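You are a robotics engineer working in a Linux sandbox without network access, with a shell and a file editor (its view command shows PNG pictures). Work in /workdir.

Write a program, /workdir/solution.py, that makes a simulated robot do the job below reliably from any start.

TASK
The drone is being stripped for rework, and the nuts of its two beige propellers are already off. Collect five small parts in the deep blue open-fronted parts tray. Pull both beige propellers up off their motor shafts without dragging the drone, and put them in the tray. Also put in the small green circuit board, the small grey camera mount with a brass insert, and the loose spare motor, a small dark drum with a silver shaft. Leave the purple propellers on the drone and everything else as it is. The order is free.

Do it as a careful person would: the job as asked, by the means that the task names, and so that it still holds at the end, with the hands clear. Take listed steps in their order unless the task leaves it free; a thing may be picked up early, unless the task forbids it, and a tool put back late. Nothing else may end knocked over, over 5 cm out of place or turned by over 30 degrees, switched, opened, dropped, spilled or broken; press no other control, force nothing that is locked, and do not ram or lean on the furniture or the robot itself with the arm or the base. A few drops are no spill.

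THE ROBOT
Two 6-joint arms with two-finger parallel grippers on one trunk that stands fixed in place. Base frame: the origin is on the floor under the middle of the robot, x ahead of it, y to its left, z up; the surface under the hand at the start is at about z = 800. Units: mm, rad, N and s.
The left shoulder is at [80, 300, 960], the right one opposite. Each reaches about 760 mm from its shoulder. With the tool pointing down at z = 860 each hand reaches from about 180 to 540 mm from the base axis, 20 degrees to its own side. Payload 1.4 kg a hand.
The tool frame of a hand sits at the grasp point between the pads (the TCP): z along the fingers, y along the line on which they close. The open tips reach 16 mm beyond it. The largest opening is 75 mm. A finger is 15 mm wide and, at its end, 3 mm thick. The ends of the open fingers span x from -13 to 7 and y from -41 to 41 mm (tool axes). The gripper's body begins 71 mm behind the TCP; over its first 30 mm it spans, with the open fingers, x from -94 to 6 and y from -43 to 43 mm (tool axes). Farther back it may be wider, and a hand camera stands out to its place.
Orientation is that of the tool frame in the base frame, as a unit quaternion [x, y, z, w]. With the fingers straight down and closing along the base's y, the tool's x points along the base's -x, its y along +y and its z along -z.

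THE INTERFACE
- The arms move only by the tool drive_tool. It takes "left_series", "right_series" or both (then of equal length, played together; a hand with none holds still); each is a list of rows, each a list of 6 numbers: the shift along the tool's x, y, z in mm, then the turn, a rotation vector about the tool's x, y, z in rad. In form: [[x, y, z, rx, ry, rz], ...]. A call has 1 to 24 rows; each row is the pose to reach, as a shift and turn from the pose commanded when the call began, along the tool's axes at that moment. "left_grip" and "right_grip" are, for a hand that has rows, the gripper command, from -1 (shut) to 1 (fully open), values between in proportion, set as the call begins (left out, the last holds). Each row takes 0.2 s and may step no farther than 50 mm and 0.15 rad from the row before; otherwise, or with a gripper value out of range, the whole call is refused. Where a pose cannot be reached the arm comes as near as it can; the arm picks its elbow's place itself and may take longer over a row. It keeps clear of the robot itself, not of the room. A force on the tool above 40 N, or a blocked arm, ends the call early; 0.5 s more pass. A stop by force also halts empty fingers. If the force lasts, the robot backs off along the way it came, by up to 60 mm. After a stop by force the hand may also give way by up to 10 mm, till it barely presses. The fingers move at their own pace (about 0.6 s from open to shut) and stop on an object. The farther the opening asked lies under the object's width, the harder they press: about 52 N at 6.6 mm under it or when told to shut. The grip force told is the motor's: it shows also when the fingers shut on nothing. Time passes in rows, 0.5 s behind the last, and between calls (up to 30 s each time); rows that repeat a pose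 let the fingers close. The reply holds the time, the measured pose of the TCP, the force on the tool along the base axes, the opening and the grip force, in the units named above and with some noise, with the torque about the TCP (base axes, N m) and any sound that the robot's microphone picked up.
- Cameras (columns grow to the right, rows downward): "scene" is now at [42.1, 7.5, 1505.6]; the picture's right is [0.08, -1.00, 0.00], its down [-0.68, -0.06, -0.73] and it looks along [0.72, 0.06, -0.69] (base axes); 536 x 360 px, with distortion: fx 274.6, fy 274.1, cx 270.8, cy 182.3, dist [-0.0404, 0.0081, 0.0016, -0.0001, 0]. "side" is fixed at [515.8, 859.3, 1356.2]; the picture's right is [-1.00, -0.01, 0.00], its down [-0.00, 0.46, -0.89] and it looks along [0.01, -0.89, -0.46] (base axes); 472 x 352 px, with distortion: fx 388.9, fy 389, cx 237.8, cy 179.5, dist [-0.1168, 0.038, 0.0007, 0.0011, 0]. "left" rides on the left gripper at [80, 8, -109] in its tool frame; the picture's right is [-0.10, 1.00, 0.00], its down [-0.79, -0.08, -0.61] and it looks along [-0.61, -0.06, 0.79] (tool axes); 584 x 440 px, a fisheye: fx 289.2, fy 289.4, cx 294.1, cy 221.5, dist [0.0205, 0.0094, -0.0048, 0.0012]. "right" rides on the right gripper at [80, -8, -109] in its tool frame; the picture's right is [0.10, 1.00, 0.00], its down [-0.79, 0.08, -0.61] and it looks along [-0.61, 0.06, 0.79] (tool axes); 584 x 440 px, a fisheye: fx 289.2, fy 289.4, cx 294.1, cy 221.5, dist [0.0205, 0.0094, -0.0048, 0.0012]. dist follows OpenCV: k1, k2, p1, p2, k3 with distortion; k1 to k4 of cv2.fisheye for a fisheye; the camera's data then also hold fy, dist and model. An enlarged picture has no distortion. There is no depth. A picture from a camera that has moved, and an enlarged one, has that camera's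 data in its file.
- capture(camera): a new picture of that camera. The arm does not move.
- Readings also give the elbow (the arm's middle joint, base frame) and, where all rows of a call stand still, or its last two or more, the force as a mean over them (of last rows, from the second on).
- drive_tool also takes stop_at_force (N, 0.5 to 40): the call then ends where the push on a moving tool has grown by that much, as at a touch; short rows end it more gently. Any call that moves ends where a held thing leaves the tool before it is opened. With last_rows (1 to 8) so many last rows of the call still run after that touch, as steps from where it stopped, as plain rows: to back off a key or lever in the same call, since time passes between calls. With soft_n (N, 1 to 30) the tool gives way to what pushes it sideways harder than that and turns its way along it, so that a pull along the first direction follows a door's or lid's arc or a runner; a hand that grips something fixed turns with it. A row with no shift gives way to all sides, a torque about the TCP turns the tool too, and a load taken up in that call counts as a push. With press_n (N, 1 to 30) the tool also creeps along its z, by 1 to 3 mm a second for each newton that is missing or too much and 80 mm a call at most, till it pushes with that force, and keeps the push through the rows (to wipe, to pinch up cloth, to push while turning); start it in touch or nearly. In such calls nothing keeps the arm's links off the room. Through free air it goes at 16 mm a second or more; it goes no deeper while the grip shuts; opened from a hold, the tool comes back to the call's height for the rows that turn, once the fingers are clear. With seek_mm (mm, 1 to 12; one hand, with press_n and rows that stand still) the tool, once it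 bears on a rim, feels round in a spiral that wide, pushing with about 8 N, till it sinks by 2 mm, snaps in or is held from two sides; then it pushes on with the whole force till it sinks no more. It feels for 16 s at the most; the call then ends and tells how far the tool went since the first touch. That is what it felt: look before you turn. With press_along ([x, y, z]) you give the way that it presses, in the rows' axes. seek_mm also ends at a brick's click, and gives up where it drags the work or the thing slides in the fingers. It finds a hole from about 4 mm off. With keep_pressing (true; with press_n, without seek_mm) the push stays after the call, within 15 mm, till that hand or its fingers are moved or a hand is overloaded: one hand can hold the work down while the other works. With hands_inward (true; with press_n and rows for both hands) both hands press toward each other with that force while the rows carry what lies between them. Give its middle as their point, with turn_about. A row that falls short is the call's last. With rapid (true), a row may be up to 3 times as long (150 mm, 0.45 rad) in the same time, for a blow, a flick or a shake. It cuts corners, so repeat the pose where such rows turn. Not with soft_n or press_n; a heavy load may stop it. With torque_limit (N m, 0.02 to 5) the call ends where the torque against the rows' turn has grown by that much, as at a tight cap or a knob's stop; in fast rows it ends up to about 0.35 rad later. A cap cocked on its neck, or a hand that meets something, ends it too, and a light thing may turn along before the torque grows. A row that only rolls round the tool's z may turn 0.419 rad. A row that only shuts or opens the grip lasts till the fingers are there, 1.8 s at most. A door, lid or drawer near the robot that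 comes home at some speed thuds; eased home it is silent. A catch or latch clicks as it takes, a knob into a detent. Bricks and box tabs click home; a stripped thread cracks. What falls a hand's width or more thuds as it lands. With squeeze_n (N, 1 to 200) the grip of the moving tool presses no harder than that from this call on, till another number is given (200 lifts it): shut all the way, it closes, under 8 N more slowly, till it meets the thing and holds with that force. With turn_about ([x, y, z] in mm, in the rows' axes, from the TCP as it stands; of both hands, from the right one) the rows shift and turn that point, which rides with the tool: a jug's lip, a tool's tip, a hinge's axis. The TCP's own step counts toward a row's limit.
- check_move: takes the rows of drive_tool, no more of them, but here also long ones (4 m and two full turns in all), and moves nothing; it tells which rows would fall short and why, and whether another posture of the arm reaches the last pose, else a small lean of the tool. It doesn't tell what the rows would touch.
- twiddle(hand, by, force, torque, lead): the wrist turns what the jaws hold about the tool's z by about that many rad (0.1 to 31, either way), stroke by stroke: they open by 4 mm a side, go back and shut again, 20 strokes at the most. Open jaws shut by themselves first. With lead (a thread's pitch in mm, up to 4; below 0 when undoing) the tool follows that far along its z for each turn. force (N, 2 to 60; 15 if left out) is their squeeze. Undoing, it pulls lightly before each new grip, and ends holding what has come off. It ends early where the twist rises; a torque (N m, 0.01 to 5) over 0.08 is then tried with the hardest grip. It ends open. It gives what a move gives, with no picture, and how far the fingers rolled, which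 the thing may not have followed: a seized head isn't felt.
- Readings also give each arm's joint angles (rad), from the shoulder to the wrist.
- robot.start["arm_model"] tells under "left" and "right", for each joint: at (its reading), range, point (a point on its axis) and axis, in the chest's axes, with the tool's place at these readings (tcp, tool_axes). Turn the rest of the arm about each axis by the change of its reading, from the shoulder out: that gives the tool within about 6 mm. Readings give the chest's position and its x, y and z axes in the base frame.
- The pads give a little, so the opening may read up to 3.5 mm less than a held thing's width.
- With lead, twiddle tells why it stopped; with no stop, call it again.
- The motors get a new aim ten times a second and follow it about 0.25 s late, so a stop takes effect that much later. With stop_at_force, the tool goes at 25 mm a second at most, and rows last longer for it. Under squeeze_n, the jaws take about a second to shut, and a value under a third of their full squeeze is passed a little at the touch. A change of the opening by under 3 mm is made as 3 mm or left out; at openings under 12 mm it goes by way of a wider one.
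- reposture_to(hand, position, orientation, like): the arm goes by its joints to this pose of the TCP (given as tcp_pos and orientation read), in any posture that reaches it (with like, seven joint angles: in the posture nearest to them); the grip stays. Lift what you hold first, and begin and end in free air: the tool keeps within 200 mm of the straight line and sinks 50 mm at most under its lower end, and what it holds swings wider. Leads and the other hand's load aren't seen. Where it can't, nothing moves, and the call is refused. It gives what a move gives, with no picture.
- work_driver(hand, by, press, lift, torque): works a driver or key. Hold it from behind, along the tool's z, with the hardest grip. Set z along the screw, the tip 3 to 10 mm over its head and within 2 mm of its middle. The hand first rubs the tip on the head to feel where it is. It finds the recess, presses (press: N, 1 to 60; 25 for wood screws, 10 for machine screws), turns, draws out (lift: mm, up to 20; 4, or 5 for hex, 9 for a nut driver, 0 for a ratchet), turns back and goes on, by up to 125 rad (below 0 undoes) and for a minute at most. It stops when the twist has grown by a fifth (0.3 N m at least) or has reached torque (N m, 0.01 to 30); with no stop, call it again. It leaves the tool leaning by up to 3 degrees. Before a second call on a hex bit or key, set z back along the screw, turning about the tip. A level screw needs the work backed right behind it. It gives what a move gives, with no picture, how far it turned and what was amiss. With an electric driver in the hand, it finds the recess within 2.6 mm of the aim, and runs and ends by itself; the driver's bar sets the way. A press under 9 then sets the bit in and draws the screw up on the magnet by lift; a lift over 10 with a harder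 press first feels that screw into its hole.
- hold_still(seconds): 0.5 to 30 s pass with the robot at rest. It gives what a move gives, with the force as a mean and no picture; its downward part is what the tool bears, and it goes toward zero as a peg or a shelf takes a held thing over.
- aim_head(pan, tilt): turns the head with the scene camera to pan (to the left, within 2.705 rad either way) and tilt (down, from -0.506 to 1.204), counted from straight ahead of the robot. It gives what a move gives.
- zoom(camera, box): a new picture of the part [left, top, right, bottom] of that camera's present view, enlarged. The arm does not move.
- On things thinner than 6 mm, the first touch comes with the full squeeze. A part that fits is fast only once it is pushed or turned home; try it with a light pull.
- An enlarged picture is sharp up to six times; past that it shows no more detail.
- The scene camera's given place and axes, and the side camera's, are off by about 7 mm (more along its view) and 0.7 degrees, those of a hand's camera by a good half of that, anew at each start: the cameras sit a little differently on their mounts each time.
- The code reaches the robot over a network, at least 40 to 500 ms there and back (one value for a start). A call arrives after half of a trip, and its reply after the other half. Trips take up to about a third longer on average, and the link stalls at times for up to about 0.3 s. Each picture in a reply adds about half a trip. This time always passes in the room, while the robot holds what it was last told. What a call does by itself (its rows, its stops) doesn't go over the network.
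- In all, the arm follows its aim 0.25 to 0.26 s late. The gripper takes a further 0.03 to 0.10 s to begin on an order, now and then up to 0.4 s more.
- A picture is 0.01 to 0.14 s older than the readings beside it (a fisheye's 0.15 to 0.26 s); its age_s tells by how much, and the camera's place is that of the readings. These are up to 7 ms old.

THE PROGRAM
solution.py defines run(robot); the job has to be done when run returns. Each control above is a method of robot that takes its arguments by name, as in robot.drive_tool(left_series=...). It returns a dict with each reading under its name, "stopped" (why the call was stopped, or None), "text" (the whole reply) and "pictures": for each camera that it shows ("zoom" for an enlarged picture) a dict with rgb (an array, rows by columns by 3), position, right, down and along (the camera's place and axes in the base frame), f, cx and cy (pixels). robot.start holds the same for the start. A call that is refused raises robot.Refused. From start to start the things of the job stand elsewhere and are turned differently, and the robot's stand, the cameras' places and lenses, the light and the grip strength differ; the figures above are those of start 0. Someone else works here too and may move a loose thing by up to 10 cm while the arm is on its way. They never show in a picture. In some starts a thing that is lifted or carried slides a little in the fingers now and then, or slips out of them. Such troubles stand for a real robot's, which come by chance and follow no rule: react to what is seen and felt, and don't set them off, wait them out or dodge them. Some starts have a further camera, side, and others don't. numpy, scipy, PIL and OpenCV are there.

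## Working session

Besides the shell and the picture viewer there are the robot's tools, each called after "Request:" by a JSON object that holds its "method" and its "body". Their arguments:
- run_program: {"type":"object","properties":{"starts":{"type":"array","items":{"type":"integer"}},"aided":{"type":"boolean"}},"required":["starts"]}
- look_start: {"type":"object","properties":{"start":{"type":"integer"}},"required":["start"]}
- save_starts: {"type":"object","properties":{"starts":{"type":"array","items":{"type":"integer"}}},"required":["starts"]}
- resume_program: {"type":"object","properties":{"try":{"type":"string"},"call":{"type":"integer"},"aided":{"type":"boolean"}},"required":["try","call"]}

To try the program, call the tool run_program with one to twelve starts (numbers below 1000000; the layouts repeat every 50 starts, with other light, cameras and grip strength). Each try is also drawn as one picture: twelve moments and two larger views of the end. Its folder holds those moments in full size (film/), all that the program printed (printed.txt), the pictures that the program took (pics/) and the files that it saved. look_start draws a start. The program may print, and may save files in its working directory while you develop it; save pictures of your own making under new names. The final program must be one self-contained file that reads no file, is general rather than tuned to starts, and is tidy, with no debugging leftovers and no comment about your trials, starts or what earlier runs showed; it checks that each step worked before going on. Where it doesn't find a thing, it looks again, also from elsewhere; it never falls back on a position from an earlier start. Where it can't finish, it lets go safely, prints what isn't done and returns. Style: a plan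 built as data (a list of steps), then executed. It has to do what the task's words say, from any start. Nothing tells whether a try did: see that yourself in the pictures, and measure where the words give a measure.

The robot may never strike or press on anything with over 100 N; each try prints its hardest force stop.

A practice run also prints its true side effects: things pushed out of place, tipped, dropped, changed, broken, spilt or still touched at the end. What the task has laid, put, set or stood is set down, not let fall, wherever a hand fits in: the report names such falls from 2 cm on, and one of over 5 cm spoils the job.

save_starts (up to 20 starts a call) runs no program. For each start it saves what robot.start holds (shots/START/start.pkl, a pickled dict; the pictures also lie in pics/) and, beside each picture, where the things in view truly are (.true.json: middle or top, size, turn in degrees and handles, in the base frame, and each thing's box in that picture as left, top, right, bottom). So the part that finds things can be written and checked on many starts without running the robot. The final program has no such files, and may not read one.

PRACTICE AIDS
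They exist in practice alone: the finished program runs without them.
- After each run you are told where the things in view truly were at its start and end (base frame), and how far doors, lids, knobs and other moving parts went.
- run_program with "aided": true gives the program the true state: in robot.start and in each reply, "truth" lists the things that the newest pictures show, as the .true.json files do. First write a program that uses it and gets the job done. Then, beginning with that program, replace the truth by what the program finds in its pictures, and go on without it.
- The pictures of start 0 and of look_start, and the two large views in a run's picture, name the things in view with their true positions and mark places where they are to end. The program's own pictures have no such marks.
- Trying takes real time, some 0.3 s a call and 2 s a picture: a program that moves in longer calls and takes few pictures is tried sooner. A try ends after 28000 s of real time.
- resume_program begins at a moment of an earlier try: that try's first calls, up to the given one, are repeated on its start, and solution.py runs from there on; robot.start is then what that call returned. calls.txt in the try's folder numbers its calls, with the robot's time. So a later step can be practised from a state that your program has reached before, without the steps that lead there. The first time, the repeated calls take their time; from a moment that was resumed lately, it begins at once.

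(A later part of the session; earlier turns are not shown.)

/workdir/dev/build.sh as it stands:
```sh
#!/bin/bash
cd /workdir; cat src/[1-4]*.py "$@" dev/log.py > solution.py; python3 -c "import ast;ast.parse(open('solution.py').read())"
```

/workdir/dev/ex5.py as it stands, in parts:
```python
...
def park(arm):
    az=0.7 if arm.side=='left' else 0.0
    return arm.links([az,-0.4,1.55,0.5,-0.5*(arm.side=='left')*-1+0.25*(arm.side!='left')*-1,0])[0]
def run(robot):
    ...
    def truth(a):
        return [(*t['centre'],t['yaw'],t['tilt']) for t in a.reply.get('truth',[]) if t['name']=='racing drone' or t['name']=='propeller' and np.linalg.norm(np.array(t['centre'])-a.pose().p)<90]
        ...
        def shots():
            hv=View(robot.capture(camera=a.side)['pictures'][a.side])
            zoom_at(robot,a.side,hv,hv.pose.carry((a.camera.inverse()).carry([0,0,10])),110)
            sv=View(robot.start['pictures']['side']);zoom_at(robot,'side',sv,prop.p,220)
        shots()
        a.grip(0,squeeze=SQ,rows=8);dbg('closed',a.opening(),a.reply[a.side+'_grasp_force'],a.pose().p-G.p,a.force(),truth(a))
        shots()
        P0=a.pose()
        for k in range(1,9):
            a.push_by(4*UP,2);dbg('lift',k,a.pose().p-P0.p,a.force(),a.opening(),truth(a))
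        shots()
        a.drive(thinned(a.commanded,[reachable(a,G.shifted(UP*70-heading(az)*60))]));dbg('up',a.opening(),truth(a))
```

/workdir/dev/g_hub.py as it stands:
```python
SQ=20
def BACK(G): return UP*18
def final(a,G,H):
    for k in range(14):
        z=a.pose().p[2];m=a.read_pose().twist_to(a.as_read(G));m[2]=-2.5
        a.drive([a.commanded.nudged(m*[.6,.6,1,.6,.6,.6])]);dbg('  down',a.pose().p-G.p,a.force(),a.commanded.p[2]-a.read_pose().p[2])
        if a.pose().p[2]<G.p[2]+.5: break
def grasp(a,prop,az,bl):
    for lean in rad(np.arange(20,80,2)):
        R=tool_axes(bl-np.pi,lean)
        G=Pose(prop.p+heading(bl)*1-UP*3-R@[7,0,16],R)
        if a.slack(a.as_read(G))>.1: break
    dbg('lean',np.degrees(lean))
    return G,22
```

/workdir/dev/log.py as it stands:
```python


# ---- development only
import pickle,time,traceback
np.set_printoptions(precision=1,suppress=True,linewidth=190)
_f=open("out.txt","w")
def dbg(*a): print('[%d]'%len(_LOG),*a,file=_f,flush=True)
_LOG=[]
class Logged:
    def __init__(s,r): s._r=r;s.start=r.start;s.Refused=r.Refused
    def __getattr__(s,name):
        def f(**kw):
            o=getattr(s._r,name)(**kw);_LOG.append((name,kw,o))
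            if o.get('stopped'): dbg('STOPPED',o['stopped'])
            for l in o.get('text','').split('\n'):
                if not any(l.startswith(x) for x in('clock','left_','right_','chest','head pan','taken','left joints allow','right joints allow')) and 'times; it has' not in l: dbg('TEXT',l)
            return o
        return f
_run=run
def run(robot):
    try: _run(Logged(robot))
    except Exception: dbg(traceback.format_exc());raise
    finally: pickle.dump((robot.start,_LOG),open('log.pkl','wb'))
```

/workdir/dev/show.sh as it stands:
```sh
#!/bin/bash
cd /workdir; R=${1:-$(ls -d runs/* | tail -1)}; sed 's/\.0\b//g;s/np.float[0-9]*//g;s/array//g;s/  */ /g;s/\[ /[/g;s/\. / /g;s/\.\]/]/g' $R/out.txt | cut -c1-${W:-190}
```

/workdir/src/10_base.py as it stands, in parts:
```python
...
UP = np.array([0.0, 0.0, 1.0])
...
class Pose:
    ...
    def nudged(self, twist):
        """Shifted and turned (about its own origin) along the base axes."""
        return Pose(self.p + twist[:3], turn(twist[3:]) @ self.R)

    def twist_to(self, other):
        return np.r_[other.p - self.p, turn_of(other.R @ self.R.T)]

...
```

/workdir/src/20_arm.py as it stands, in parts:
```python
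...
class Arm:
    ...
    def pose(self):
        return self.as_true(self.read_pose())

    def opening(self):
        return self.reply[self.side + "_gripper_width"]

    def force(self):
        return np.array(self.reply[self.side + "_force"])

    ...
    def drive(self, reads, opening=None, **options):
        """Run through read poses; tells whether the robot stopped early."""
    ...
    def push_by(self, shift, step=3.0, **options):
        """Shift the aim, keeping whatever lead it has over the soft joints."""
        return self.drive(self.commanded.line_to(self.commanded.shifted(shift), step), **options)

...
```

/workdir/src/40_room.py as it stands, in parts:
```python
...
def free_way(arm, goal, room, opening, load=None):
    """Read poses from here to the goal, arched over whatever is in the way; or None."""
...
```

View /workdir/start0/pics/000_scene.png

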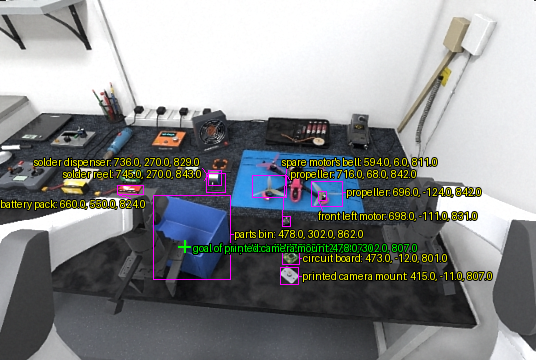

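```bash
cd /workdir; python3 dev/summ.py; cat dev/summ.py; ls runs/009_start0 runs/009_start0/pics; dev/show.sh | tail -50
```

```text
== 0 ['scene', 'right', 'left', 'side'] L [306.0, 300.4, 885.2] R [397.2, -300.4, 884.8] [0.1, -0.0, 960.0] [0.086, 0.757] [  42.1    7.5 1505.6] (360, 536, 3) 274.6
    circuit board (473.0, -12.0, 801.0) [36.0, 36.0, 3.0] -137.0 0 
    circuit board (650.0, 390.0, 806.0) [36.0, 36.0, 3.0] -82.0 0 
    front left motor (698.0, -111.0, 831.0) None None None [[698.0, -111.0, 830.0]]
    parts bin (478.0, 302.0, 862.0) [150.0, 235.0, 125.0] 167.0 0 [[504.0, 413.0, 865.0]]
    printed camera mount (415.0, -11.0, 807.0) [44.0, 32.0, 14.0] 52.0 0 
    propeller (696.0, -124.0, 842.0) [102.0, 114.0, 7.0] -90.0 0 
    propeller (716.0, 68.0, 842.0) [114.0, 104.0, 7.0] -90.0 0 
    spare motor (594.0, 6.0, 802.0) [26.0, 26.0, 3.0] -168.0 0 
== 1 ['scene', 'right', 'left', 'side'] L [305.2, 300.3, 884.9] R [397.9, -300.8, 884.7] [-0.1, 0.0, 959.9] [0.401, 1.005] [  21.9   28.8 1485.5] (360, 536, 3) 236.0
    circuit board (340.0, -13.0, 801.0) [36.0, 36.0, 3.0] 66.0 0 
    circuit board (650.0, 340.0, 806.0) [36.0, 36.0, 3.0] -82.0 0 
    front left motor (698.0, -161.0, 831.0) None None None [[698.0, -161.0, 830.0]]
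    parts bin (452.0, 189.0, 862.0) [150.0, 235.0, 125.0] 151.0 0 [[508.0, 289.0, 865.0]]
    printed camera mount (462.0, -20.0, 807.0) [44.0, 32.0, 14.0] -103.0 0 
    propeller (696.0, -174.0, 842.0) [102.0, 114.0, 7.0] -90.0 0 
    propeller (716.0, 18.0, 842.0) [114.0, 104.0, 7.0] -90.0 0 
    spare motor (542.0, 21.0, 802.0) [26.0, 26.0, 3.0] -31.0 0 
== 2 ['scene', 'right', 'left', 'side'] L [393.9, 297.4, 891.1] R [397.6, -303.0, 884.5] [0.2, -0.1, 959.9] [0.403, 0.883] [  29.1   32.  1495. ] (360, 536, 3) 248.9
    circuit board (497.0, 70.0, 801.0) [36.0, 36.0, 3.0] 24.0 0 
    circuit board (600.0, 390.0, 806.0) [36.0, 36.0, 3.0] -82.0 0 
    front left motor (648.0, -111.0, 831.0) None None None [[648.0, -111.0, 830.0]]
    parts bin (402.0, 288.0, 862.0) [150.0, 235.0, 125.0] -180.0 0 [[401.0, 402.0, 865.0]]
    printed camera mount (367.0, 83.0, 807.0) [44.0, 32.0, 14.0] 110.0 0 
    propeller (646.0, -124.0, 842.0) [102.0, 114.0, 7.0] -90.0 0 
    propeller (666.0, 68.0, 842.0) [114.0, 104.0, 7.0] -90.0 0 
    spare motor (427.0, 141.0, 802.0) [26.0, 26.0, 3.0] -48.0 0 
== 3 ['scene', 'right', 'left', 'side'] L [306.3, 300.2, 885.1] R [398.0, -298.1, 884.5] [-0.2, -0.1, 960.0] [0.314, 0.723] [  39.7   27.7 1508.9] (360, 536, 3) 257.5
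    circuit board (409.0, 241.0, 801.0) [36.0, 36.0, 3.0] 114.0 0 
    circuit board (700.0, 440.0, 806.0) [36.0, 36.0, 3.0] -82.0 0 
    front left motor (748.0, -61.0, 831.0) None None None [[748.0, -61.0, 830.0]]
    parts bin (490.0, 420.0, 862.0) [150.0, 235.0, 125.0] -7.0 0 [[475.0, 306.0, 865.0]]
    printed camera mount (495.0, 89.0, 807.0) [44.0, 32.0, 14.0] -139.0 0 
    propeller (746.0, -74.0, 842.0) [102.0, 114.0, 7.0] -90.0 0 
    propeller (766.0, 118.0, 842.0) [114.0, 104.0, 7.0] -90.0 0 
    spare motor (476.0, 215.0, 802.0) [26.0, 26.0, 3.0] 97.0 0 
== 4 ['scene', 'right', 'left', 'side'] L [399.2, 300.5, 884.3] R [397.6, -302.7, 884.2] [-0.1, 0.0, 960.0] [0.073, 1.103] [  20.3    4.9 1478.6] (360, 536, 3) 262.2
    circuit board (477.0, 13.0, 801.0) [36.0, 36.0, 3.0] -3.0 0 
    circuit board (600.0, 240.0, 806.0) [36.0, 36.0, 3.0] -82.0 0 
    front left motor (648.0, -261.0, 831.0) None None None [[648.0, -261.0, 830.0]]
    parts bin (389.0, 206.0, 862.0) [150.0, 235.0, 125.0] 118.0 0 [[491.0, 259.0, 865.0]]
    printed camera mount (449.0, -218.0, 807.0) [44.0, 32.0, 14.0] -46.0 0 
    propeller (646.0, -274.0, 842.0) [102.0, 114.0, 7.0] -90.0 0 
    propeller (666.0, -82.0, 842.0) [114.0, 104.0, 7.0] -90.0 0 
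== 5 ['scene', 'right', 'left', 'side'] L [498.6, 300.8, 888.4] R [397.6, -300.1, 884.6] [0.1, 0.2, 959.9] [0.216, 0.899] [  32.7   17.4 1493.7] (360, 536, 3) 263.0
    circuit board (388.0, 72.0, 801.0) [36.0, 36.0, 3.0] -81.0 0 
    circuit board (650.0, 290.0, 806.0) [36.0, 36.0, 3.0] -82.0 0 
    parts bin (454.0, 244.0, 862.0) [150.0, 235.0, 125.0] 128.0 0 [[544.0, 315.0, 865.0]]
    printed camera mount (532.0, -166.0, 807.0) [44.0, 32.0, 14.0] -28.0 0 
    propeller (696.0, -224.0, 842.0) [102.0, 114.0, 7.0] -90.0 0 
    propeller (716.0, -32.0, 842.0) [114.0, 104.0, 7.0] -90.0 0 
    spare motor (474.0, 34.0, 802.0) [26.0, 26.0, 3.0] -33.0 0 
== 6 ['scene', 'right', 'left', 'side'] L [397.6, 300.9, 884.7] R [397.6, -302.8, 884.3] [0.1, 0.1, 960.0] [0.154, 1.023] [  25.6   11.1 1484.2] (360, 536, 3) 296.6
    circuit board (455.0, 6.0, 801.0) [36.0, 36.0, 3.0] -89.0 0 
    circuit board (650.0, 340.0, 806.0) [36.0, 36.0, 3.0] -82.0 0 
    front left motor (698.0, -161.0, 831.0) None None None [[698.0, -161.0, 830.0]]
    parts bin (436.0, 207.0, 862.0) [150.0, 235.0, 125.0] -107.0 0 [[326.0, 240.0, 865.0]]
    printed camera mount (474.0, -62.0, 807.0) [44.0, 32.0, 14.0] 166.0 0 
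    propeller (696.0, -174.0, 842.0) [102.0, 114.0, 7.0] -90.0 0 
    propeller (716.0, 18.0, 842.0) [114.0, 104.0, 7.0] -90.0 0 
    spare motor (457.0, 62.0, 802.0) [26.0, 26.0, 3.0] 119.0 0 
== 7 ['scene', 'right', 'left', 'side'] L [307.6, 302.1, 885.5] R [399.1, -300.9, 884.4] [-0.1, -0.0, 959.7] [0.339, 0.819] [  34.5   28.3 1500.4] (360, 536, 3) 278.4
    circuit board (395.0, 142.0, 801.0) [36.0, 36.0, 3.0] -97.0 0 
    circuit board (650.0, 390.0, 806.0) [36.0, 36.0, 3.0] -82.0 0 
    front left motor (698.0, -111.0, 831.0) None None None [[698.0, -111.0, 830.0]]
    parts bin (448.0, 274.0, 862.0) [150.0, 235.0, 125.0] -74.0 0 [[338.0, 242.0, 865.0]]
    printed camera mount (535.0, -63.0, 807.0) [44.0, 32.0, 14.0] -69.0 0 
    propeller (696.0, -124.0, 842.0) [102.0, 114.0, 7.0] -90.0 0 
    propeller (716.0, 68.0, 842.0) [114.0, 104.0, 7.0] -90.0 0 
    spare motor (567.0, 111.0, 802.0) [26.0, 26.0, 3.0] 158.0 0 
== 8 ['scene', 'right', 'left', 'side'] L [396.5, 300.9, 884.5] R [396.8, -301.8, 884.3] [0.2, 0.0, 960.0] [0.215, 0.833] [  36.6   18.  1499.2] (360, 536, 3) 231.8
    circuit board (469.0, -123.0, 801.0) [36.0, 36.0, 3.0] -143.0 0 
    circuit board (650.0, 290.0, 806.0) [36.0, 36.0, 3.0] -82.0 0 
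    front left motor (698.0, -211.0, 831.0) None None None [[698.0, -211.0, 830.0]]
    parts bin (401.0, 251.0, 862.0) [150.0, 235.0, 125.0] 162.0 0 [[436.0, 360.0, 865.0]]
    printed camera mount (442.0, 12.0, 807.0) [44.0, 32.0, 14.0] -28.0 0 
    propeller (696.0, -224.0, 842.0) [102.0, 114.0, 7.0] -90.0 0 
    propeller (716.0, -32.0, 842.0) [114.0, 104.0, 7.0] -90.0 0 
    spare motor (590.0, 51.0, 802.0) [26.0, 26.0, 3.0] 11.0 0 
== 9 ['scene', 'right', 'left', 'side'] L [397.3, 300.4, 886.6] R [398.2, -300.5, 885.5] [0.1, -0.1, 960.1] [-0.052, 0.977] [  29.4   -4.  1487.6] (360, 536, 3) 259.0
    circuit board (393.0, -39.0, 801.0) [36.0, 36.0, 3.0] 48.0 0 
    circuit board (600.0, 340.0, 806.0) [36.0, 36.0, 3.0] -82.0 0 
    front left motor (648.0, -161.0, 831.0) None None None [[648.0, -161.0, 830.0]]
    parts bin (398.0, 241.0, 862.0) [150.0, 235.0, 125.0] -86.0 0 [[284.0, 234.0, 865.0]]
    printed camera mount (458.0, -13.0, 807.0) [44.0, 32.0, 14.0] -41.0 0 
    propeller (646.0, -174.0, 842.0) [102.0, 114.0, 7.0] -90.0 0 
    propeller (666.0, 18.0, 842.0) [114.0, 104.0, 7.0] -90.0 0 
    spare motor (447.0, 105.0, 802.0) [26.0, 26.0, 3.0] -44.0 0 
== 10 ['scene', 'right', 'left', 'side'] L [397.9, 300.3, 885.3] R [398.2, -301.6, 884.6] [0.0, 0.1, 960.2] [0.323, 0.859] [  32.8   26.4 1497.1] (360, 536, 3) 280.1
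    circuit board (498.0, 104.0, 801.0) [36.0, 36.0, 3.0] 131.0 0 
    circuit board (650.0, 340.0, 806.0) [36.0, 36.0, 3.0] -82.0 0 
    front left motor (698.0, -161.0, 831.0) None None None [[698.0, -161.0, 830.0]]
    parts bin (425.0, 260.0, 862.0) [150.0, 235.0, 125.0] 7.0 0 [[439.0, 146.0, 865.0]]
    printed camera mount (544.0, -74.0, 807.0) [44.0, 32.0, 14.0] 84.0 0 
    propeller (696.0, -174.0, 842.0) [102.0, 114.0, 7.0] -90.0 0 
    propeller (716.0, 18.0, 842.0) [114.0, 104.0, 7.0] -90.0 0 
    spare motor (452.0, 57.0, 802.0) [26.0, 26.0, 3.0] 157.0 0 
== 11 ['scene', 'right', 'left', 'side'] L [377.7, 409.8, 885.5] R [397.7, -297.5, 883.9] [-0.1, 0.0, 960.1] [-0.007, 0.962] [ 3.0700e+01 -5.0000e-01  1.4888e+03] (360, 536, 3) 240.5
    circuit board (404.0, 21.0, 801.0) [36.0, 36.0, 3.0] -75.0 0 
    circuit board (700.0, 340.0, 806.0) [36.0, 36.0, 3.0] -82.0 0 
    front left motor (748.0, -161.0, 831.0) None None None [[748.0, -161.0, 830.0]]
    parts bin (481.0, 271.0, 862.0) [150.0, 235.0, 125.0] 109.0 0 [[589.0, 308.0, 865.0]]
    printed camera mount (520.0, 114.0, 807.0) [44.0, 32.0, 14.0] 114.0 0 
    propeller (746.0, -174.0, 842.0) [102.0, 114.0, 7.0] -90.0 0 
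    propeller (766.0, 18.0, 842.0) [114.0, 104.0, 7.0] -90.0 0 
    spare motor (594.0, 107.0, 802.0) [26.0, 26.0, 3.0] -39.0 0 
== 12 ['scene', 'right', 'left', 'side'] L [309.8, 300.1, 888.1] R [397.3, -303.4, 884.6] [-0.1, -0.0, 959.9] [-0.105, 0.845] [  37.3   -8.8 1498.1] (360, 536, 3) 245.3
    circuit board (427.0, 9.0, 801.0) [36.0, 36.0, 3.0] -179.0 0 
    circuit board (550.0, 290.0, 806.0) [36.0, 36.0, 3.0] -82.0 0 
    front left motor (598.0, -211.0, 831.0) None None None [[598.0, -211.0, 830.0]]
    parts bin (368.0, 205.0, 862.0) [150.0, 235.0, 125.0] 3.0 0 [[375.0, 91.0, 865.0]]
    printed camera mount (380.0, -126.0, 807.0) [44.0, 32.0, 14.0] -62.0 0 
    propeller (596.0, -224.0, 842.0) [102.0, 114.0, 7.0] -90.0 0 
    propeller (616.0, -32.0, 842.0) [114.0, 104.0, 7.0] -90.0 0 
    propeller (727.0, -205.0, 842.0) [110.0, 111.0, 7.0] -90.0 0 
    spare motor (350.0, -56.0, 802.0) [26.0, 26.0, 3.0] 112.0 0 
== 13 ['scene', 'right', 'left', 'side'] L [305.4, 297.9, 884.6] R [395.8, -303.0, 884.3] [-0.0, 0.1, 960.1] [0.335, 0.853] [  32.7   27.5 1497.5] (360, 536, 3) 250.9
    circuit board (528.0, 141.0, 801.0) [36.0, 36.0, 3.0] 57.0 0 
    circuit board (700.0, 340.0, 806.0) [36.0, 36.0, 3.0] -82.0 0 
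    front left motor (748.0, -161.0, 831.0) None None None [[748.0, -161.0, 830.0]]
    parts bin (525.0, 350.0, 862.0) [150.0, 235.0, 125.0] -65.0 0 [[421.0, 301.0, 865.0]]
    printed camera mount (452.0, -25.0, 807.0) [44.0, 32.0, 14.0] 82.0 0 
    propeller (746.0, -174.0, 842.0) [102.0, 114.0, 7.0] -90.0 0 
    propeller (766.0, 18.0, 842.0) [114.0, 104.0, 7.0] -90.0 0 
== 14 ['scene', 'right', 'left', 'side'] L [298.5, 246.3, 884.2] R [396.5, -301.3, 884.4] [-0.1, -0.0, 960.0] [0.182, 0.923] [  31.9   14.2 1491.8] (360, 536, 3) 292.6
    circuit board (492.0, -37.0, 801.0) [36.0, 36.0, 3.0] -90.0 0 
    circuit board (650.0, 340.0, 806.0) [36.0, 36.0, 3.0] -82.0 0 
    front left motor (698.0, -161.0, 831.0) None None None [[698.0, -161.0, 830.0]]
    parts bin (448.0, 329.0, 862.0) [150.0, 235.0, 125.0] 13.0 0 [[474.0, 218.0, 865.0]]
    printed camera mount (496.0, 135.0, 807.0) [44.0, 32.0, 14.0] 12.0 0 
    propeller (696.0, -174.0, 842.0) [102.0, 114.0, 7.0] -90.0 0 
    propeller (716.0, 18.0, 842.0) [114.0, 104.0, 7.0] -90.0 0 
    spare motor (490.0, 68.0, 802.0) [26.0, 26.0, 3.0] 23.0 0 
== 15 ['scene', 'right', 'left', 'side'] L [308.3, 298.2, 885.3] R [398.3, -300.0, 884.5] [-0.1, 0.1, 960.0] [0.56, 0.707] [  31.    48.3 1510.4] (360, 536, 3) 239.8
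    circuit board (606.0, 145.0, 801.0) [36.0, 36.0, 3.0] 166.0 0 
    circuit board (700.0, 440.0, 806.0) [36.0, 36.0, 3.0] -82.0 0 
    front left motor (748.0, -61.0, 831.0) None None None [[748.0, -61.0, 830.0]]
    parts bin (464.0, 424.0, 862.0) [150.0, 235.0, 125.0] -162.0 0 [[429.0, 533.0, 865.0]]
    printed camera mount (565.0, -33.0, 807.0) [44.0, 32.0, 14.0] -87.0 0 
    propeller (746.0, -74.0, 842.0) [102.0, 114.0, 7.0] -90.0 0 
    propeller (766.0, 118.0, 842.0) [114.0, 104.0, 7.0] -90.0 0 
    spare motor (514.0, 231.0, 802.0) [26.0, 26.0, 3.0] -32.0 0 
== 16 ['scene', 'right', 'left', 'side'] L [306.8, 299.5, 885.1] R [396.6, -300.9, 884.4] [0.1, -0.0, 960.2] [-0.077, 1.1] [  20.6   -5.2 1478.8] (360, 536, 3) 227.8
    circuit board (352.0, -150.0, 801.0) [36.0, 36.0, 3.0] 58.0 0 
    circuit board (600.0, 240.0, 806.0) [36.0, 36.0, 3.0] -82.0 0 
    front left motor (648.0, -261.0, 831.0) None None None [[648.0, -261.0, 830.0]]
    parts bin (400.0, 147.0, 862.0) [150.0, 235.0, 125.0] -147.0 0 [[338.0, 243.0, 865.0]]
    printed camera mount (467.0, -191.0, 807.0) [44.0, 32.0, 14.0] 11.0 0 
    propeller (646.0, -274.0, 842.0) [102.0, 114.0, 7.0] -90.0 0 
    propeller (666.0, -82.0, 842.0) [114.0, 104.0, 7.0] -90.0 0 
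    propeller (777.0, -255.0, 842.0) [110.0, 111.0, 7.0] -90.0 0 
    spare motor (454.0, -119.0, 802.0) [26.0, 26.0, 3.0] 139.0 0 
== 17 ['scene', 'right', 'left', 'side'] L [389.4, 221.4, 886.9] R [397.0, -301.0, 884.4] [-0.1, 0.0, 959.9] [0.335, 0.956] [  26.7   25.4 1489.2] (360, 536, 3) 288.1
    circuit board (350.0, 48.0, 801.0) [36.0, 36.0, 3.0] -25.0 0 
    circuit board (600.0, 340.0, 806.0) [36.0, 36.0, 3.0] -82.0 0 
    front left motor (648.0, -161.0, 831.0) None None None [[648.0, -161.0, 830.0]]
    parts bin (410.0, 262.0, 862.0) [150.0, 235.0, 125.0] 15.0 0 [[440.0, 152.0, 865.0]]
    printed camera mount (401.0, -113.0, 807.0) [44.0, 32.0, 14.0] -54.0 0 
    propeller (646.0, -174.0, 842.0) [102.0, 114.0, 7.0] -90.0 0 
    propeller (666.0, 18.0, 842.0) [114.0, 104.0, 7.0] -90.0 0 
    spare motor (457.0, 51.0, 802.0) [26.0, 26.0, 3.0] -70.0 0 
== 18 ['scene', 'right', 'left', 'side'] L [378.3, 408.6, 888.8] R [397.2, -299.4, 884.3] [0.1, 0.2, 960.0] [0.267, 1.019] [  24.2   19.2 1484.6] (360, 536, 3) 258.5
    circuit board (299.0, -48.0, 801.0) [36.0, 36.0, 3.0] 1.0 0 
    circuit board (600.0, 240.0, 806.0) [36.0, 36.0, 3.0] -82.0 0 
    front left motor (648.0, -261.0, 831.0) None None None [[648.0, -261.0, 830.0]]
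    parts bin (388.0, 263.0, 862.0) [150.0, 235.0, 125.0] -107.0 0 [[278.0, 296.0, 865.0]]
    printed camera mount (486.0, -170.0, 807.0) [44.0, 32.0, 14.0] 9.0 0 
    propeller (646.0, -274.0, 842.0) [102.0, 114.0, 7.0] -90.0 0 
    propeller (666.0, -82.0, 842.0) [114.0, 104.0, 7.0] -90.0 0 
    spare motor (434.0, -89.0, 802.0) [26.0, 26.0, 3.0] -34.0 0 
== 19 ['scene', 'right', 'left', 'side'] L [399.3, 298.9, 886.6] R [398.1, -302.4, 884.4] [0.0, 0.0, 960.0] [0.168, 0.848] [  36.5   14.  1497.9] (360, 536, 3) 267.8
    circuit board (309.0, 61.0, 801.0) [36.0, 36.0, 3.0] 31.0 0 
    circuit board (600.0, 240.0, 806.0) [36.0, 36.0, 3.0] -82.0 0 
    front left motor (648.0, -261.0, 831.0) None None None [[648.0, -261.0, 830.0]]
    parts bin (431.0, 307.0, 862.0) [150.0, 235.0, 125.0] 24.0 0 [[478.0, 203.0, 865.0]]
    printed camera mount (472.0, -220.0, 807.0) [44.0, 32.0, 14.0] 26.0 0 
    propeller (646.0, -274.0, 842.0) [102.0, 114.0, 7.0] -90.0 0 
    propeller (666.0, -82.0, 842.0) [114.0, 104.0, 7.0] -90.0 0 
    spare motor (547.0, -127.0, 802.0) [26.0, 26.0, 3.0] 141.0 0 
== 20 ['scene', 'right', 'left', 'side'] L [397.9, 301.1, 884.6] R [399.3, -301.1, 884.5] [0.1, 0.0, 959.9] [0.428, 0.935] [  25.3   32.5 1490.8] (360, 536, 3) 256.9
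    circuit board (558.0, 164.0, 801.0) [36.0, 36.0, 3.0] 154.0 0 
    circuit board (700.0, 440.0, 806.0) [36.0, 36.0, 3.0] -82.0 0 
    front left motor (748.0, -61.0, 831.0) None None None [[748.0, -61.0, 830.0]]
    parts bin (494.0, 446.0, 862.0) [150.0, 235.0, 125.0] 62.0 0 [[595.0, 393.0, 865.0]]
    printed camera mount (506.0, 162.0, 807.0) [44.0, 32.0, 14.0] 86.0 0 
    propeller (746.0, -74.0, 842.0) [102.0, 114.0, 7.0] -90.0 0 
    propeller (766.0, 118.0, 842.0) [114.0, 104.0, 7.0] -90.0 0 
    spare motor (563.0, 66.0, 802.0) [26.0, 26.0, 3.0] -160.0 0 
== 21 ['scene', 'right', 'left', 'side'] L [497.9, 299.6, 869.8] R [397.6, -302.7, 884.4] [-0.0, 0.0, 960.2] [0.522, 0.974] [  19.8   37.8 1487.8] (360, 536, 3) 257.1
    circuit board (349.0, 200.0, 801.0) [36.0, 36.0, 3.0] -178.0 0 
    circuit board (650.0, 390.0, 806.0) [36.0, 36.0, 3.0] -82.0 0 
    front left motor (698.0, -111.0, 831.0) None None None [[698.0, -111.0, 830.0]]
    parts bin (475.0, 402.0, 862.0) [150.0, 235.0, 125.0] 74.0 0 [[585.0, 370.0, 865.0]]
    printed camera mount (517.0, 7.0, 807.0) [44.0, 32.0, 14.0] -32.0 0 
    propeller (696.0, -124.0, 842.0) [102.0, 114.0, 7.0] -90.0 0 
    propeller (716.0, 68.0, 842.0) [114.0, 104.0, 7.0] -90.0 0 
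    spare motor (424.0, 144.0, 802.0) [26.0, 26.0, 3.0] 3.0 0 
== 22 ['scene', 'right', 'left', 'side'] L [306.0, 297.5, 884.5] R [397.9, -297.0, 884.2] [0.1, -0.0, 960.0] [0.471, 0.932] [  24.    35.7 1491.1] (360, 536, 3) 224.1
    circuit board (451.0, 63.0, 801.0) [36.0, 36.0, 3.0] -170.0 0 
    circuit board (700.0, 390.0, 806.0) [36.0, 36.0, 3.0] -82.0 0 
    front left motor (748.0, -111.0, 831.0) None None None [[748.0, -111.0, 830.0]]
    parts bin (485.0, 312.0, 862.0) [150.0, 235.0, 125.0] 163.0 0 [[518.0, 422.0, 865.0]]
    printed camera mount (490.0, -45.0, 807.0) [44.0, 32.0, 14.0] 130.0 0 
    propeller (746.0, -124.0, 842.0) [102.0, 114.0, 7.0] -90.0 0 
    propeller (766.0, 68.0, 842.0) [114.0, 104.0, 7.0] -90.0 0 
    spare motor (501.0, 32.0, 802.0) [26.0, 26.0, 3.0] 146.0 0 
== 23 ['scene', 'right', 'left', 'side'] L [303.0, 300.9, 890.7] R [398.3, -299.6, 884.5] [-0.1, 0.1, 959.8] [0.351, 1.011] [  22.9   25.2 1485.1] (360, 536, 3) 268.8
    circuit board (544.0, 78.0, 801.0) [36.0, 36.0, 3.0] 5.0 0 
    circuit board (650.0, 290.0, 806.0) [36.0, 36.0, 3.0] -82.0 0 
    front left motor (698.0, -211.0, 831.0) None None None [[698.0, -211.0, 830.0]]
    parts bin (512.0, 266.0, 862.0) [150.0, 235.0, 125.0] 9.0 0 [[530.0, 153.0, 865.0]]
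    printed camera mount (528.0, -104.0, 807.0) [44.0, 32.0, 14.0] -99.0 0 
    propeller (696.0, -224.0, 842.0) [102.0, 114.0, 7.0] -90.0 0 
    propeller (716.0, -32.0, 842.0) [114.0, 104.0, 7.0] -90.0 0 
    propeller (827.0, -205.0, 842.0) [110.0, 111.0, 7.0] -90.0 0 
    spare motor (492.0, 66.0, 802.0) [26.0, 26.0, 3.0] -148.0 0 
== 24 ['scene', 'right', 'left', 'side'] L [305.8, 302.2, 884.7] R [396.6, -303.4, 884.2] [0.2, -0.0, 960.0] [0.141, 1.014] [  26.4   10.3 1484.9] (360, 536, 3) 298.6
    circuit board (476.0, -135.0, 801.0) [36.0, 36.0, 3.0] -50.0 0 
    circuit board (650.0, 290.0, 806.0) [36.0, 36.0, 3.0] -82.0 0 
    front left motor (698.0, -211.0, 831.0) None None None [[698.0, -211.0, 830.0]]
    parts bin (494.0, 335.0, 862.0) [150.0, 235.0, 125.0] -23.0 0 [[449.0, 230.0, 865.0]]
    printed camera mount (547.0, -142.0, 807.0) [44.0, 32.0, 14.0] -169.0 0 
    propeller (696.0, -224.0, 842.0) [102.0, 114.0, 7.0] -90.0 0 
    propeller (716.0, -32.0, 842.0) [114.0, 104.0, 7.0] -90.0 0 
    propeller (827.0, -205.0, 842.0) [110.0, 111.0, 7.0] -90.0 0 
    spare motor (598.0, 16.0, 802.0) [26.0, 26.0, 3.0] -12.0 0 
== 25 ['scene', 'right', 'left', 'side'] L [398.2, 300.8, 885.6] R [398.8, -299.5, 884.4] [-0.1, -0.1, 960.1] [0.468, 0.923] [  24.7   35.7 1491.8] (360, 536, 3) 294.2
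    circuit board (464.0, 167.0, 801.0) [36.0, 36.0, 3.0] 85.0 0 
    circuit board (700.0, 390.0, 806.0) [36.0, 36.0, 3.0] -82.0 0 
    front left motor (748.0, -111.0, 831.0) None None None [[748.0, -111.0, 830.0]]
    parts bin (482.0, 385.0, 862.0) [150.0, 235.0, 125.0] -60.0 0 [[383.0, 328.0, 865.0]]
    printed camera mount (564.0, 32.0, 807.0) [44.0, 32.0, 14.0] 69.0 0 
    propeller (746.0, -124.0, 842.0) [102.0, 114.0, 7.0] -90.0 0 
    propeller (766.0, 68.0, 842.0) [114.0, 104.0, 7.0] -90.0 0 
    spare motor (646.0, 84.0, 802.0) [26.0, 26.0, 3.0] 27.0 0 
== 26 ['scene', 'right', 'left', 'side'] L [388.0, 222.7, 887.2] R [397.5, -300.1, 885.3] [-0.1, 0.1, 960.0] [-0.058, 0.831] [  38.5   -4.8 1499.4] (360, 536, 3) 238.1
    circuit board (394.0, 2.0, 801.0) [36.0, 36.0, 3.0] 165.0 0 
    circuit board (650.0, 340.0, 806.0) [36.0, 36.0, 3.0] -82.0 0 
    front left motor (698.0, -161.0, 831.0) None None None [[698.0, -161.0, 830.0]]
    parts bin (433.0, 218.0, 862.0) [150.0, 235.0, 125.0] -157.0 0 [[389.0, 324.0, 865.0]]
    printed camera mount (549.0, 8.0, 807.0) [44.0, 32.0, 14.0] 112.0 0 
    propeller (696.0, -174.0, 842.0) [102.0, 114.0, 7.0] -90.0 0 
    propeller (716.0, 18.0, 842.0) [114.0, 104.0, 7.0] -90.0 0 
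    spare motor (465.0, 1.0, 802.0) [26.0, 26.0, 3.0] -4.0 0 
== 27 ['scene', 'right', 'left', 'side'] L [294.1, 379.0, 885.1] R [397.6, -302.7, 884.6] [0.1, -0.0, 960.1] [-0.052, 0.946] [  31.5   -4.1 1490. ] (360, 536, 3) 217.6
    circuit board (517.0, 3.0, 801.0) [36.0, 36.0, 3.0] 115.0 0 
    circuit board (600.0, 240.0, 806.0) [36.0, 36.0, 3.0] -82.0 0 
    front left motor (648.0, -261.0, 831.0) None None None [[648.0, -261.0, 830.0]]
    parts bin (425.0, 260.0, 862.0) [150.0, 235.0, 125.0] -57.0 0 [[329.0, 197.0, 865.0]]
    printed camera mount (393.0, -210.0, 807.0) [44.0, 32.0, 14.0] 1.0 0 
    propeller (646.0, -274.0, 842.0) [102.0, 114.0, 7.0] -90.0 0 
    propeller (666.0, -82.0, 842.0) [114.0, 104.0, 7.0] -90.0 0 
    spare motor (360.0, -2.0, 802.0) [26.0, 26.0, 3.0] 174.0 0 
== 28 ['scene', 'right', 'left', 'side'] L [497.3, 299.4, 888.4] R [397.2, -300.5, 885.4] [-0.0, 0.2, 960.1] [0.367, 0.789] [  35.2   31.1 1502.9] (360, 536, 3) 230.9
    circuit board (496.0, -17.0, 801.0) [36.0, 36.0, 3.0] 61.0 0 
    circuit board (600.0, 340.0, 806.0) [36.0, 36.0, 3.0] -82.0 0 
    front left motor (648.0, -161.0, 831.0) None None None [[648.0, -161.0, 830.0]]
    parts bin (395.0, 303.0, 862.0) [150.0, 235.0, 125.0] -12.0 0 [[371.0, 191.0, 865.0]]
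    printed camera mount (505.0, -99.0, 807.0) [44.0, 32.0, 14.0] 108.0 0 
    propeller (646.0, -174.0, 842.0) [102.0, 114.0, 7.0] -90.0 0 
    propeller (666.0, 18.0, 842.0) [114.0, 104.0, 7.0] -90.0 0 
    spare motor (533.0, 200.0, 802.0) [26.0, 26.0, 3.0] 83.0 0 
import json,pickle,glob,os
import numpy as np
for i in range(50):
    d=f'shots/{i}'
    if not os.path.exists(d+'/start.pkl'): continue
    s=pickle.load(open(d+'/start.pkl','rb'))
    th={}
    for c in ['scene','side','left','right']:
        f=f'{d}/pics/000_{c}.true.json'
        if os.path.exists(f):
            for t in json.load(open(f))['things']:
                th[(t['name'],tuple(t['centre']))]=t
    print('==',i,list(s['pictures']),'L',s['left_tcp_pos'],'R',s['right_tcp_pos'],s['chest position'],s['head pan, tilt'],s['pictures']['scene']['position'],s['pictures']['scene']['rgb'].shape,s['pictures']['scene']['f'])
    for (n,c),t in sorted(th.items()):
        if n in('propeller','parts bin','spare motor','circuit board','printed camera mount','front left motor'):
            print('   ',n,c,t.get('size'),t.get('yaw'),t.get('tilt'),t.get('handles',''))
runs/009_start0:
calls.txt
film
film.png
log.pkl
out.txt
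pics
printed.txt
solution.py

runs/009_start0/pics:
000_left.json
000_left.png
000_right.json
000_right.png
000_scene.json
000_scene.png
000_side.json
000_side.png
006_left.json
006_left.png
012_right.json
012_right.png
014_scene.json
014_scene.png
015_zoom.json
015_zoom.png
016_zoom.json
016_zoom.png
017_zoom.json
017_zoom.png
018_zoom.json
018_zoom.png
019_zoom.json
019_zoom.png
023_right.json
023_right.png
028_right.json
028_right.png
032_right.json
032_right.png
038_right.json
038_right.png
039_zoom.json
039_zoom.png
040_zoom.json
040_zoom.png
043_right.json
043_right.png
044_zoom.json
044_zoom.png
045_zoom.json
045_zoom.png
056_right.json
056_right.png
057_zoom.json
057_zoom.png
058_zoom.json
058_zoom.png
060_zoom.json
060_zoom.png
[5] left [366.6 454.5 1290.1] True [82.1 6.1 -109.3]
[10] right [408.4 -260.8 1294.1] True [82.1 -10 -108.6]
[17] Thing(kind='propeller', p=([701.8, -112.7, 842 ]), yaw=(0.5773788097659182), score=(0.77547073)) az [16.3 153.1]
[17] (([273.1, 0 ]), 1, (25.82952387609396))
[17] slack 0.5642843164788993 [0.4 1.1 1.4 -0.4 0.3 -1.4]
[20] fix [-1.8 -0.8 4.4 -1.3 -1.9 -0.5]
[24] fix [-1.8 -1.5 -0.6 -0.8 0.3 -0.5]
[26] settle 0.39451327924900736
[27] fix [-0.6 0.5 0 -0.1 0 -0 ]
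[27] settle 0.9571031578818199
[31] settle 4.939629903797278
[31] at [0.9 -2 4.4] [-17.8 -4.1 9.1] [(701, -127, 842, -96, 0), (772, -23, 853, 118, 0)]
[35] closed 1.7 21.5 [6.5 -1.3 -0.7] [-6.8 -2.4 4.1] [(703, -125, 842, -101, 0), (774, -21, 853, 118, 0)]
[39] lift 1 [0.2 0.1 0.4] [-5.1 -0.9 3 ] 1.7 [(703, -125, 842, -100, 0), (774, -20, 853, 119, 0)]
[40] lift 2 [0.4 -0.1 0.8] [-3 -0.7 1 ] 1.7 [(703, -125, 842, -100, 0), (775, -20, 853, 119, 0)]
[41] lift 3 [0.3 -0 1 ] [-1.8 -0.7 0.3] 1.7 [(703, -125, 842, -100, 0), (775, -20, 853, 119, 0)]
[42] lift 4 [0.3 -0 1.3] [1.8 1.2 -1.7] 1.7 [(703, -125, 842, -100, 0), (775, -20, 853, 119, 0)]
[43] lift 5 [-0.1 0.1 1.5] [1 0.8 -1.6] 1.7 [(703, -125, 842, -100, 0), (774, -20, 853, 118, 0)]
[44] lift 6 [-0.9 0.5 1.7] [4.5 1.1 -2.3] 1.7 [(702, -124, 842, -100, 0), (774, -20, 853, 118, 0)]
[45] lift 7 [-1.7 0.8 1.7] [5.2 0.8 -3.4] 1.7 [(701, -124, 842, -99, 0), (773, -20, 853, 118, 0)]
[46] lift 8 [-2.5 1.2 1.8] [4.3 0.9 -3.3] 1.7 [(700, -123, 842, -99, 0), (773, -20, 853, 118, 0)]
[50] TEXT heard: pop
[50] up 1.7 [(642, -140, 908, -101, 4), (739, -36, 854, 110, 0)]
[51] Traceback (most recent call last):
 File "solution.py", line 690, in run
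 try: _run(Logged(robot))
 ~~~~^^^^^^^^^^^^^^^
 File "solution.py", line 629, in run
 z=zoom_at(robot,'scene',sc,prop.p,200);prop.p,prop.yaw=fit_propeller(z,prop.p,prop.yaw)
 ^^^^^^^^^^^^^^^
TypeError: cannot unpack non-iterable NoneType object
```

```bash
cd /workdir; python3 - <<'E'
s=open('dev/ex5.py').read()
s=s.replace("""        for k in range(1,9):
            a.push_by(4*UP,2);dbg('lift',k,a.pose().p-P0.p,a.force(),a.opening(),truth(a))
""","""        for k in range(1,22):
            m=a.pose().twist_to(P0);m[2]=4;m[:2]*=.3;m[3:]*=.3
            a.drive([a.commanded.nudged(m*.5),a.commanded.nudged(m)]);dbg('lift',k,a.pose().p-P0.p,np.degrees(P0.twist_to(a.pose())[3:]),a.force(),a.opening(),truth(a))
            if a.pose().p[2]-P0.p[2]>24: break
""")
s=s.replace("dbg('up',a.opening(),truth(a))","dbg('up',a.opening(),truth(a));a.drive(free_way(a,park(a),far,10))")
open('dev/ex5.py','w').write(s)
E
dev/build.sh dev/ex5.py dev/g_hub.py
```

```text
(no output)
```

Request:
{"method": "run_program", "body": {"starts": [0,12], "aided": true}}

```text
start 0: the program crashed; ended at 99 s after 74 calls; force stops 0; side effects: drone was pushed out of place; prop fl was dropped, not set down; propeller was let fall 21 cm into its place; picture: runs/010_start0/film.png
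truly, at the start (base frame, mm): propeller middle [716.0, 68.0, 842.0], turned -90.0 degrees; parts bin middle [478.0, 302.0, 862.0], turned 167.0 degrees; propeller middle [696.0, -124.0, 842.0], turned -90.0 degrees; spare motor middle [594.0, 6.0, 802.0], turned -168.0 degrees; circuit board middle [473.0, -12.0, 801.0], turned -137.0 degrees; printed camera mount middle [415.0, -11.0, 807.0], turned 52.0 degrees; brass insert middle [415.0, -11.0, 817.0], slid to 0.0 (shut 0.0, open 5.0); front left motor middle [698.0, -111.0, 831.0], turned to 0.0 degrees (shut 0.0, open 360.0); circuit board middle [650.0, 390.0, 806.0], turned -82.0 degrees; spare motor's bell middle [594.0, 6.0, 811.0], turned to -0.0 degrees (shut 0.0, open 360.0); battery pack middle [660.0, 550.0, 824.0], turned -90.0 degrees; solder reel middle [745.0, 270.0, 843.0], turned to -0.0 degrees (shut 0.0, open 360.0); solder dispenser middle [736.0, 270.0, 829.0], turned -90.0 degrees
truly, at the end (base frame, mm): propeller middle [614.0, -95.0, 840.0], turned -138.0 degrees; parts bin middle [478.0, 302.0, 862.0], turned 167.0 degrees; propeller middle [462.0, -212.0, 836.0], turned -108.0 degrees; circuit board middle [473.0, -12.0, 801.0], turned -137.0 degrees; printed camera mount middle [415.0, -11.0, 807.0], turned 52.0 degrees; front battery strap middle [594.0, -211.0, 864.0], turned to -0.1 degrees (shut -12.0, open 35.0); rear battery strap middle [616.0, -226.0, 866.0], turned to 0.1 degrees (shut -12.0, open 35.0); propeller nut middle [693.0, -187.0, 852.0], turned -138.0 degrees; racing drone middle [580.0, -193.0, 851.0], turned 68.0 degrees; propeller middle [705.0, -189.0, 845.0], turned -138.0 degrees; propeller middle [557.0, -292.0, 841.0], turned -138.0 degrees; rear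 right motor middle [694.0, -187.0, 834.0], turned to 0.0 degrees (shut 0.0, open 360.0); rear left motor middle [556.0, -304.0, 830.0], turned to 0.0 degrees (shut 0.0, open 360.0); front right motor middle [607.0, -83.0, 829.0], turned to 0.0 degrees (shut 0.0, open 360.0); front left motor middle [468.0, -200.0, 825.0], turned to 30.1 degrees (shut 0.0, open 360.0); spare motor's bell middle [594.0, 6.0, 811.0], turned to -0.0 degrees (shut 0.0, open 360.0)
truly, parts that move: brass insert slides from 0 (shut) to 5 (open) mm: 0 at the start, 0 to 0 on the way, 0 at the end; front left motor turns from 0 (shut) to 360 (open) degrees: 0 at the start, -50.2 to 30.1 on the way, 30.1 at the end; spare motor's bell turns from 0 (shut) to 360 (open) degrees: -0 at the start, -0 to -0 on the way, -0 at the end; solder reel turns from 0 (shut) to 360 (open) degrees: -0 at the start, -0 to -0 on the way, -0 at the end; front right motor turns from 0 (shut) to 360 (open) degrees: 0 at the start, 0 to 0 on the way, 0 at the end; front battery strap turns from -12 (shut) to 35 (open) degrees: -0 at the start, -0.2 to -0 on the way, -0.1 at the end; rear battery strap turns from -12 (shut) to 35 (open) degrees: 0 at the start, 0 to 0.2 on the way, 0.1 at the end; rear left motor turns from 0 (shut) to 360 (open) degrees: 0 at the start, 0 to 0 on the way, 0 at the end
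Traceback (most recent call last):
  File "solution.py", line 688, in run
    try: _run(Logged(robot))
         ~~~~^^^^^^^^^^^^^^^
  File "solution.py", line 629, in run
    z=zoom_at(robot,'scene',sc,prop.p,200);prop.p,prop.yaw=fit_propeller(z,prop.p,prop.yaw)
                                           ^^^^^^^^^^^^^^^
TypeError: cannot unpack non-iterable NoneType object

start 12: the program crashed; ended at 99 s after 78 calls; force stops 0; side effects: drone was pushed out of place; prop fl was dropped, not set down; propeller was let fall 34 cm into its place; picture: runs/010_start12/film.png
truly, at the start (base frame, mm): propeller middle [616.0, -32.0, 842.0], turned -90.0 degrees; parts bin middle [368.0, 205.0, 862.0], turned 3.0 degrees; propeller middle [596.0, -224.0, 842.0], turned -90.0 degrees; spare motor middle [350.0, -56.0, 802.0], turned 112.0 degrees; circuit board middle [427.0, 9.0, 801.0], turned -179.0 degrees; printed camera mount middle [380.0, -126.0, 807.0], turned -62.0 degrees; brass insert middle [380.0, -126.0, 817.0], slid to -0.0 (shut 0.0, open 5.0); front left motor middle [598.0, -211.0, 831.0], turned to 0.0 degrees (shut 0.0, open 360.0); circuit board middle [550.0, 290.0, 806.0], turned -82.0 degrees; spare motor's bell middle [350.0, -56.0, 811.0], turned to -0.0 degrees (shut 0.0, open 360.0); battery pack middle [560.0, 450.0, 824.0], turned -90.0 degrees; racing drone middle [668.0, -122.0, 853.0], turned 117.0 degrees; front battery strap middle [691.0, -123.0, 865.0], turned to -0.0 degrees (shut -12.0, open 35.0); front right motor middle [603.0, -30.0, 831.0], turned to 0.0 degrees (shut 0.0, open 360.0); propeller middle [727.0, -205.0, 842.0], turned -90.0 degrees; rear left motor middle [734.0, -214.0, 831.0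], turned to 0.0 degrees (shut 0.0, open 360.0)
truly, at the end (base frame, mm): propeller middle [411.0, -320.0, 835.0], turned 140.0 degrees; parts bin middle [368.0, 205.0, 862.0], turned 3.0 degrees; propeller middle [338.0, -161.0, 835.0], turned -100.0 degrees; circuit board middle [427.0, 9.0, 801.0], turned -179.0 degrees; printed camera mount middle [380.0, -126.0, 807.0], turned -62.0 degrees
truly, parts that move: brass insert slides from 0 (shut) to 5 (open) mm: -0 at the start, -0 to -0 on the way, -0 at the end; front left motor turns from 0 (shut) to 360 (open) degrees: 0 at the start, 0 to 30.6 on the way, 30.6 at the end; spare motor's bell turns from 0 (shut) to 360 (open) degrees: -0 at the start, -0 to -0 on the way, -0 at the end; front battery strap turns from -12 (shut) to 35 (open) degrees: -0 at the start, -0.4 to 0.1 on the way, 0.1 at the end; front right motor turns from 0 (shut) to 360 (open) degrees: 0 at the start, 0 to 0 on the way, 0 at the end; rear left motor turns from 0 (shut) to 360 (open) degrees: 0 at the start, 0 to 0 on the way, 0 at the end; rear battery strap turns from -12 (shut) to 35 (open) degrees: 0 at the start, 0 to 0.4 on the way, 0.4 at the end; rear right motor turns from 0 (shut) to 360 (open) degrees: 0 at the start, 0 to 0 on the way, 0 at the end
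Traceback (most recent call last):
  File "solution.py", line 688, in run
    try: _run(Logged(robot))
         ~~~~^^^^^^^^^^^^^^^
  File "solution.py", line 629, in run
    z=zoom_at(robot,'scene',sc,prop.p,200);prop.p,prop.yaw=fit_propeller(z,prop.p,prop.yaw)
                                           ^^^^^^^^^^^^^^^
TypeError: cannot unpack non-iterable NoneType object
```

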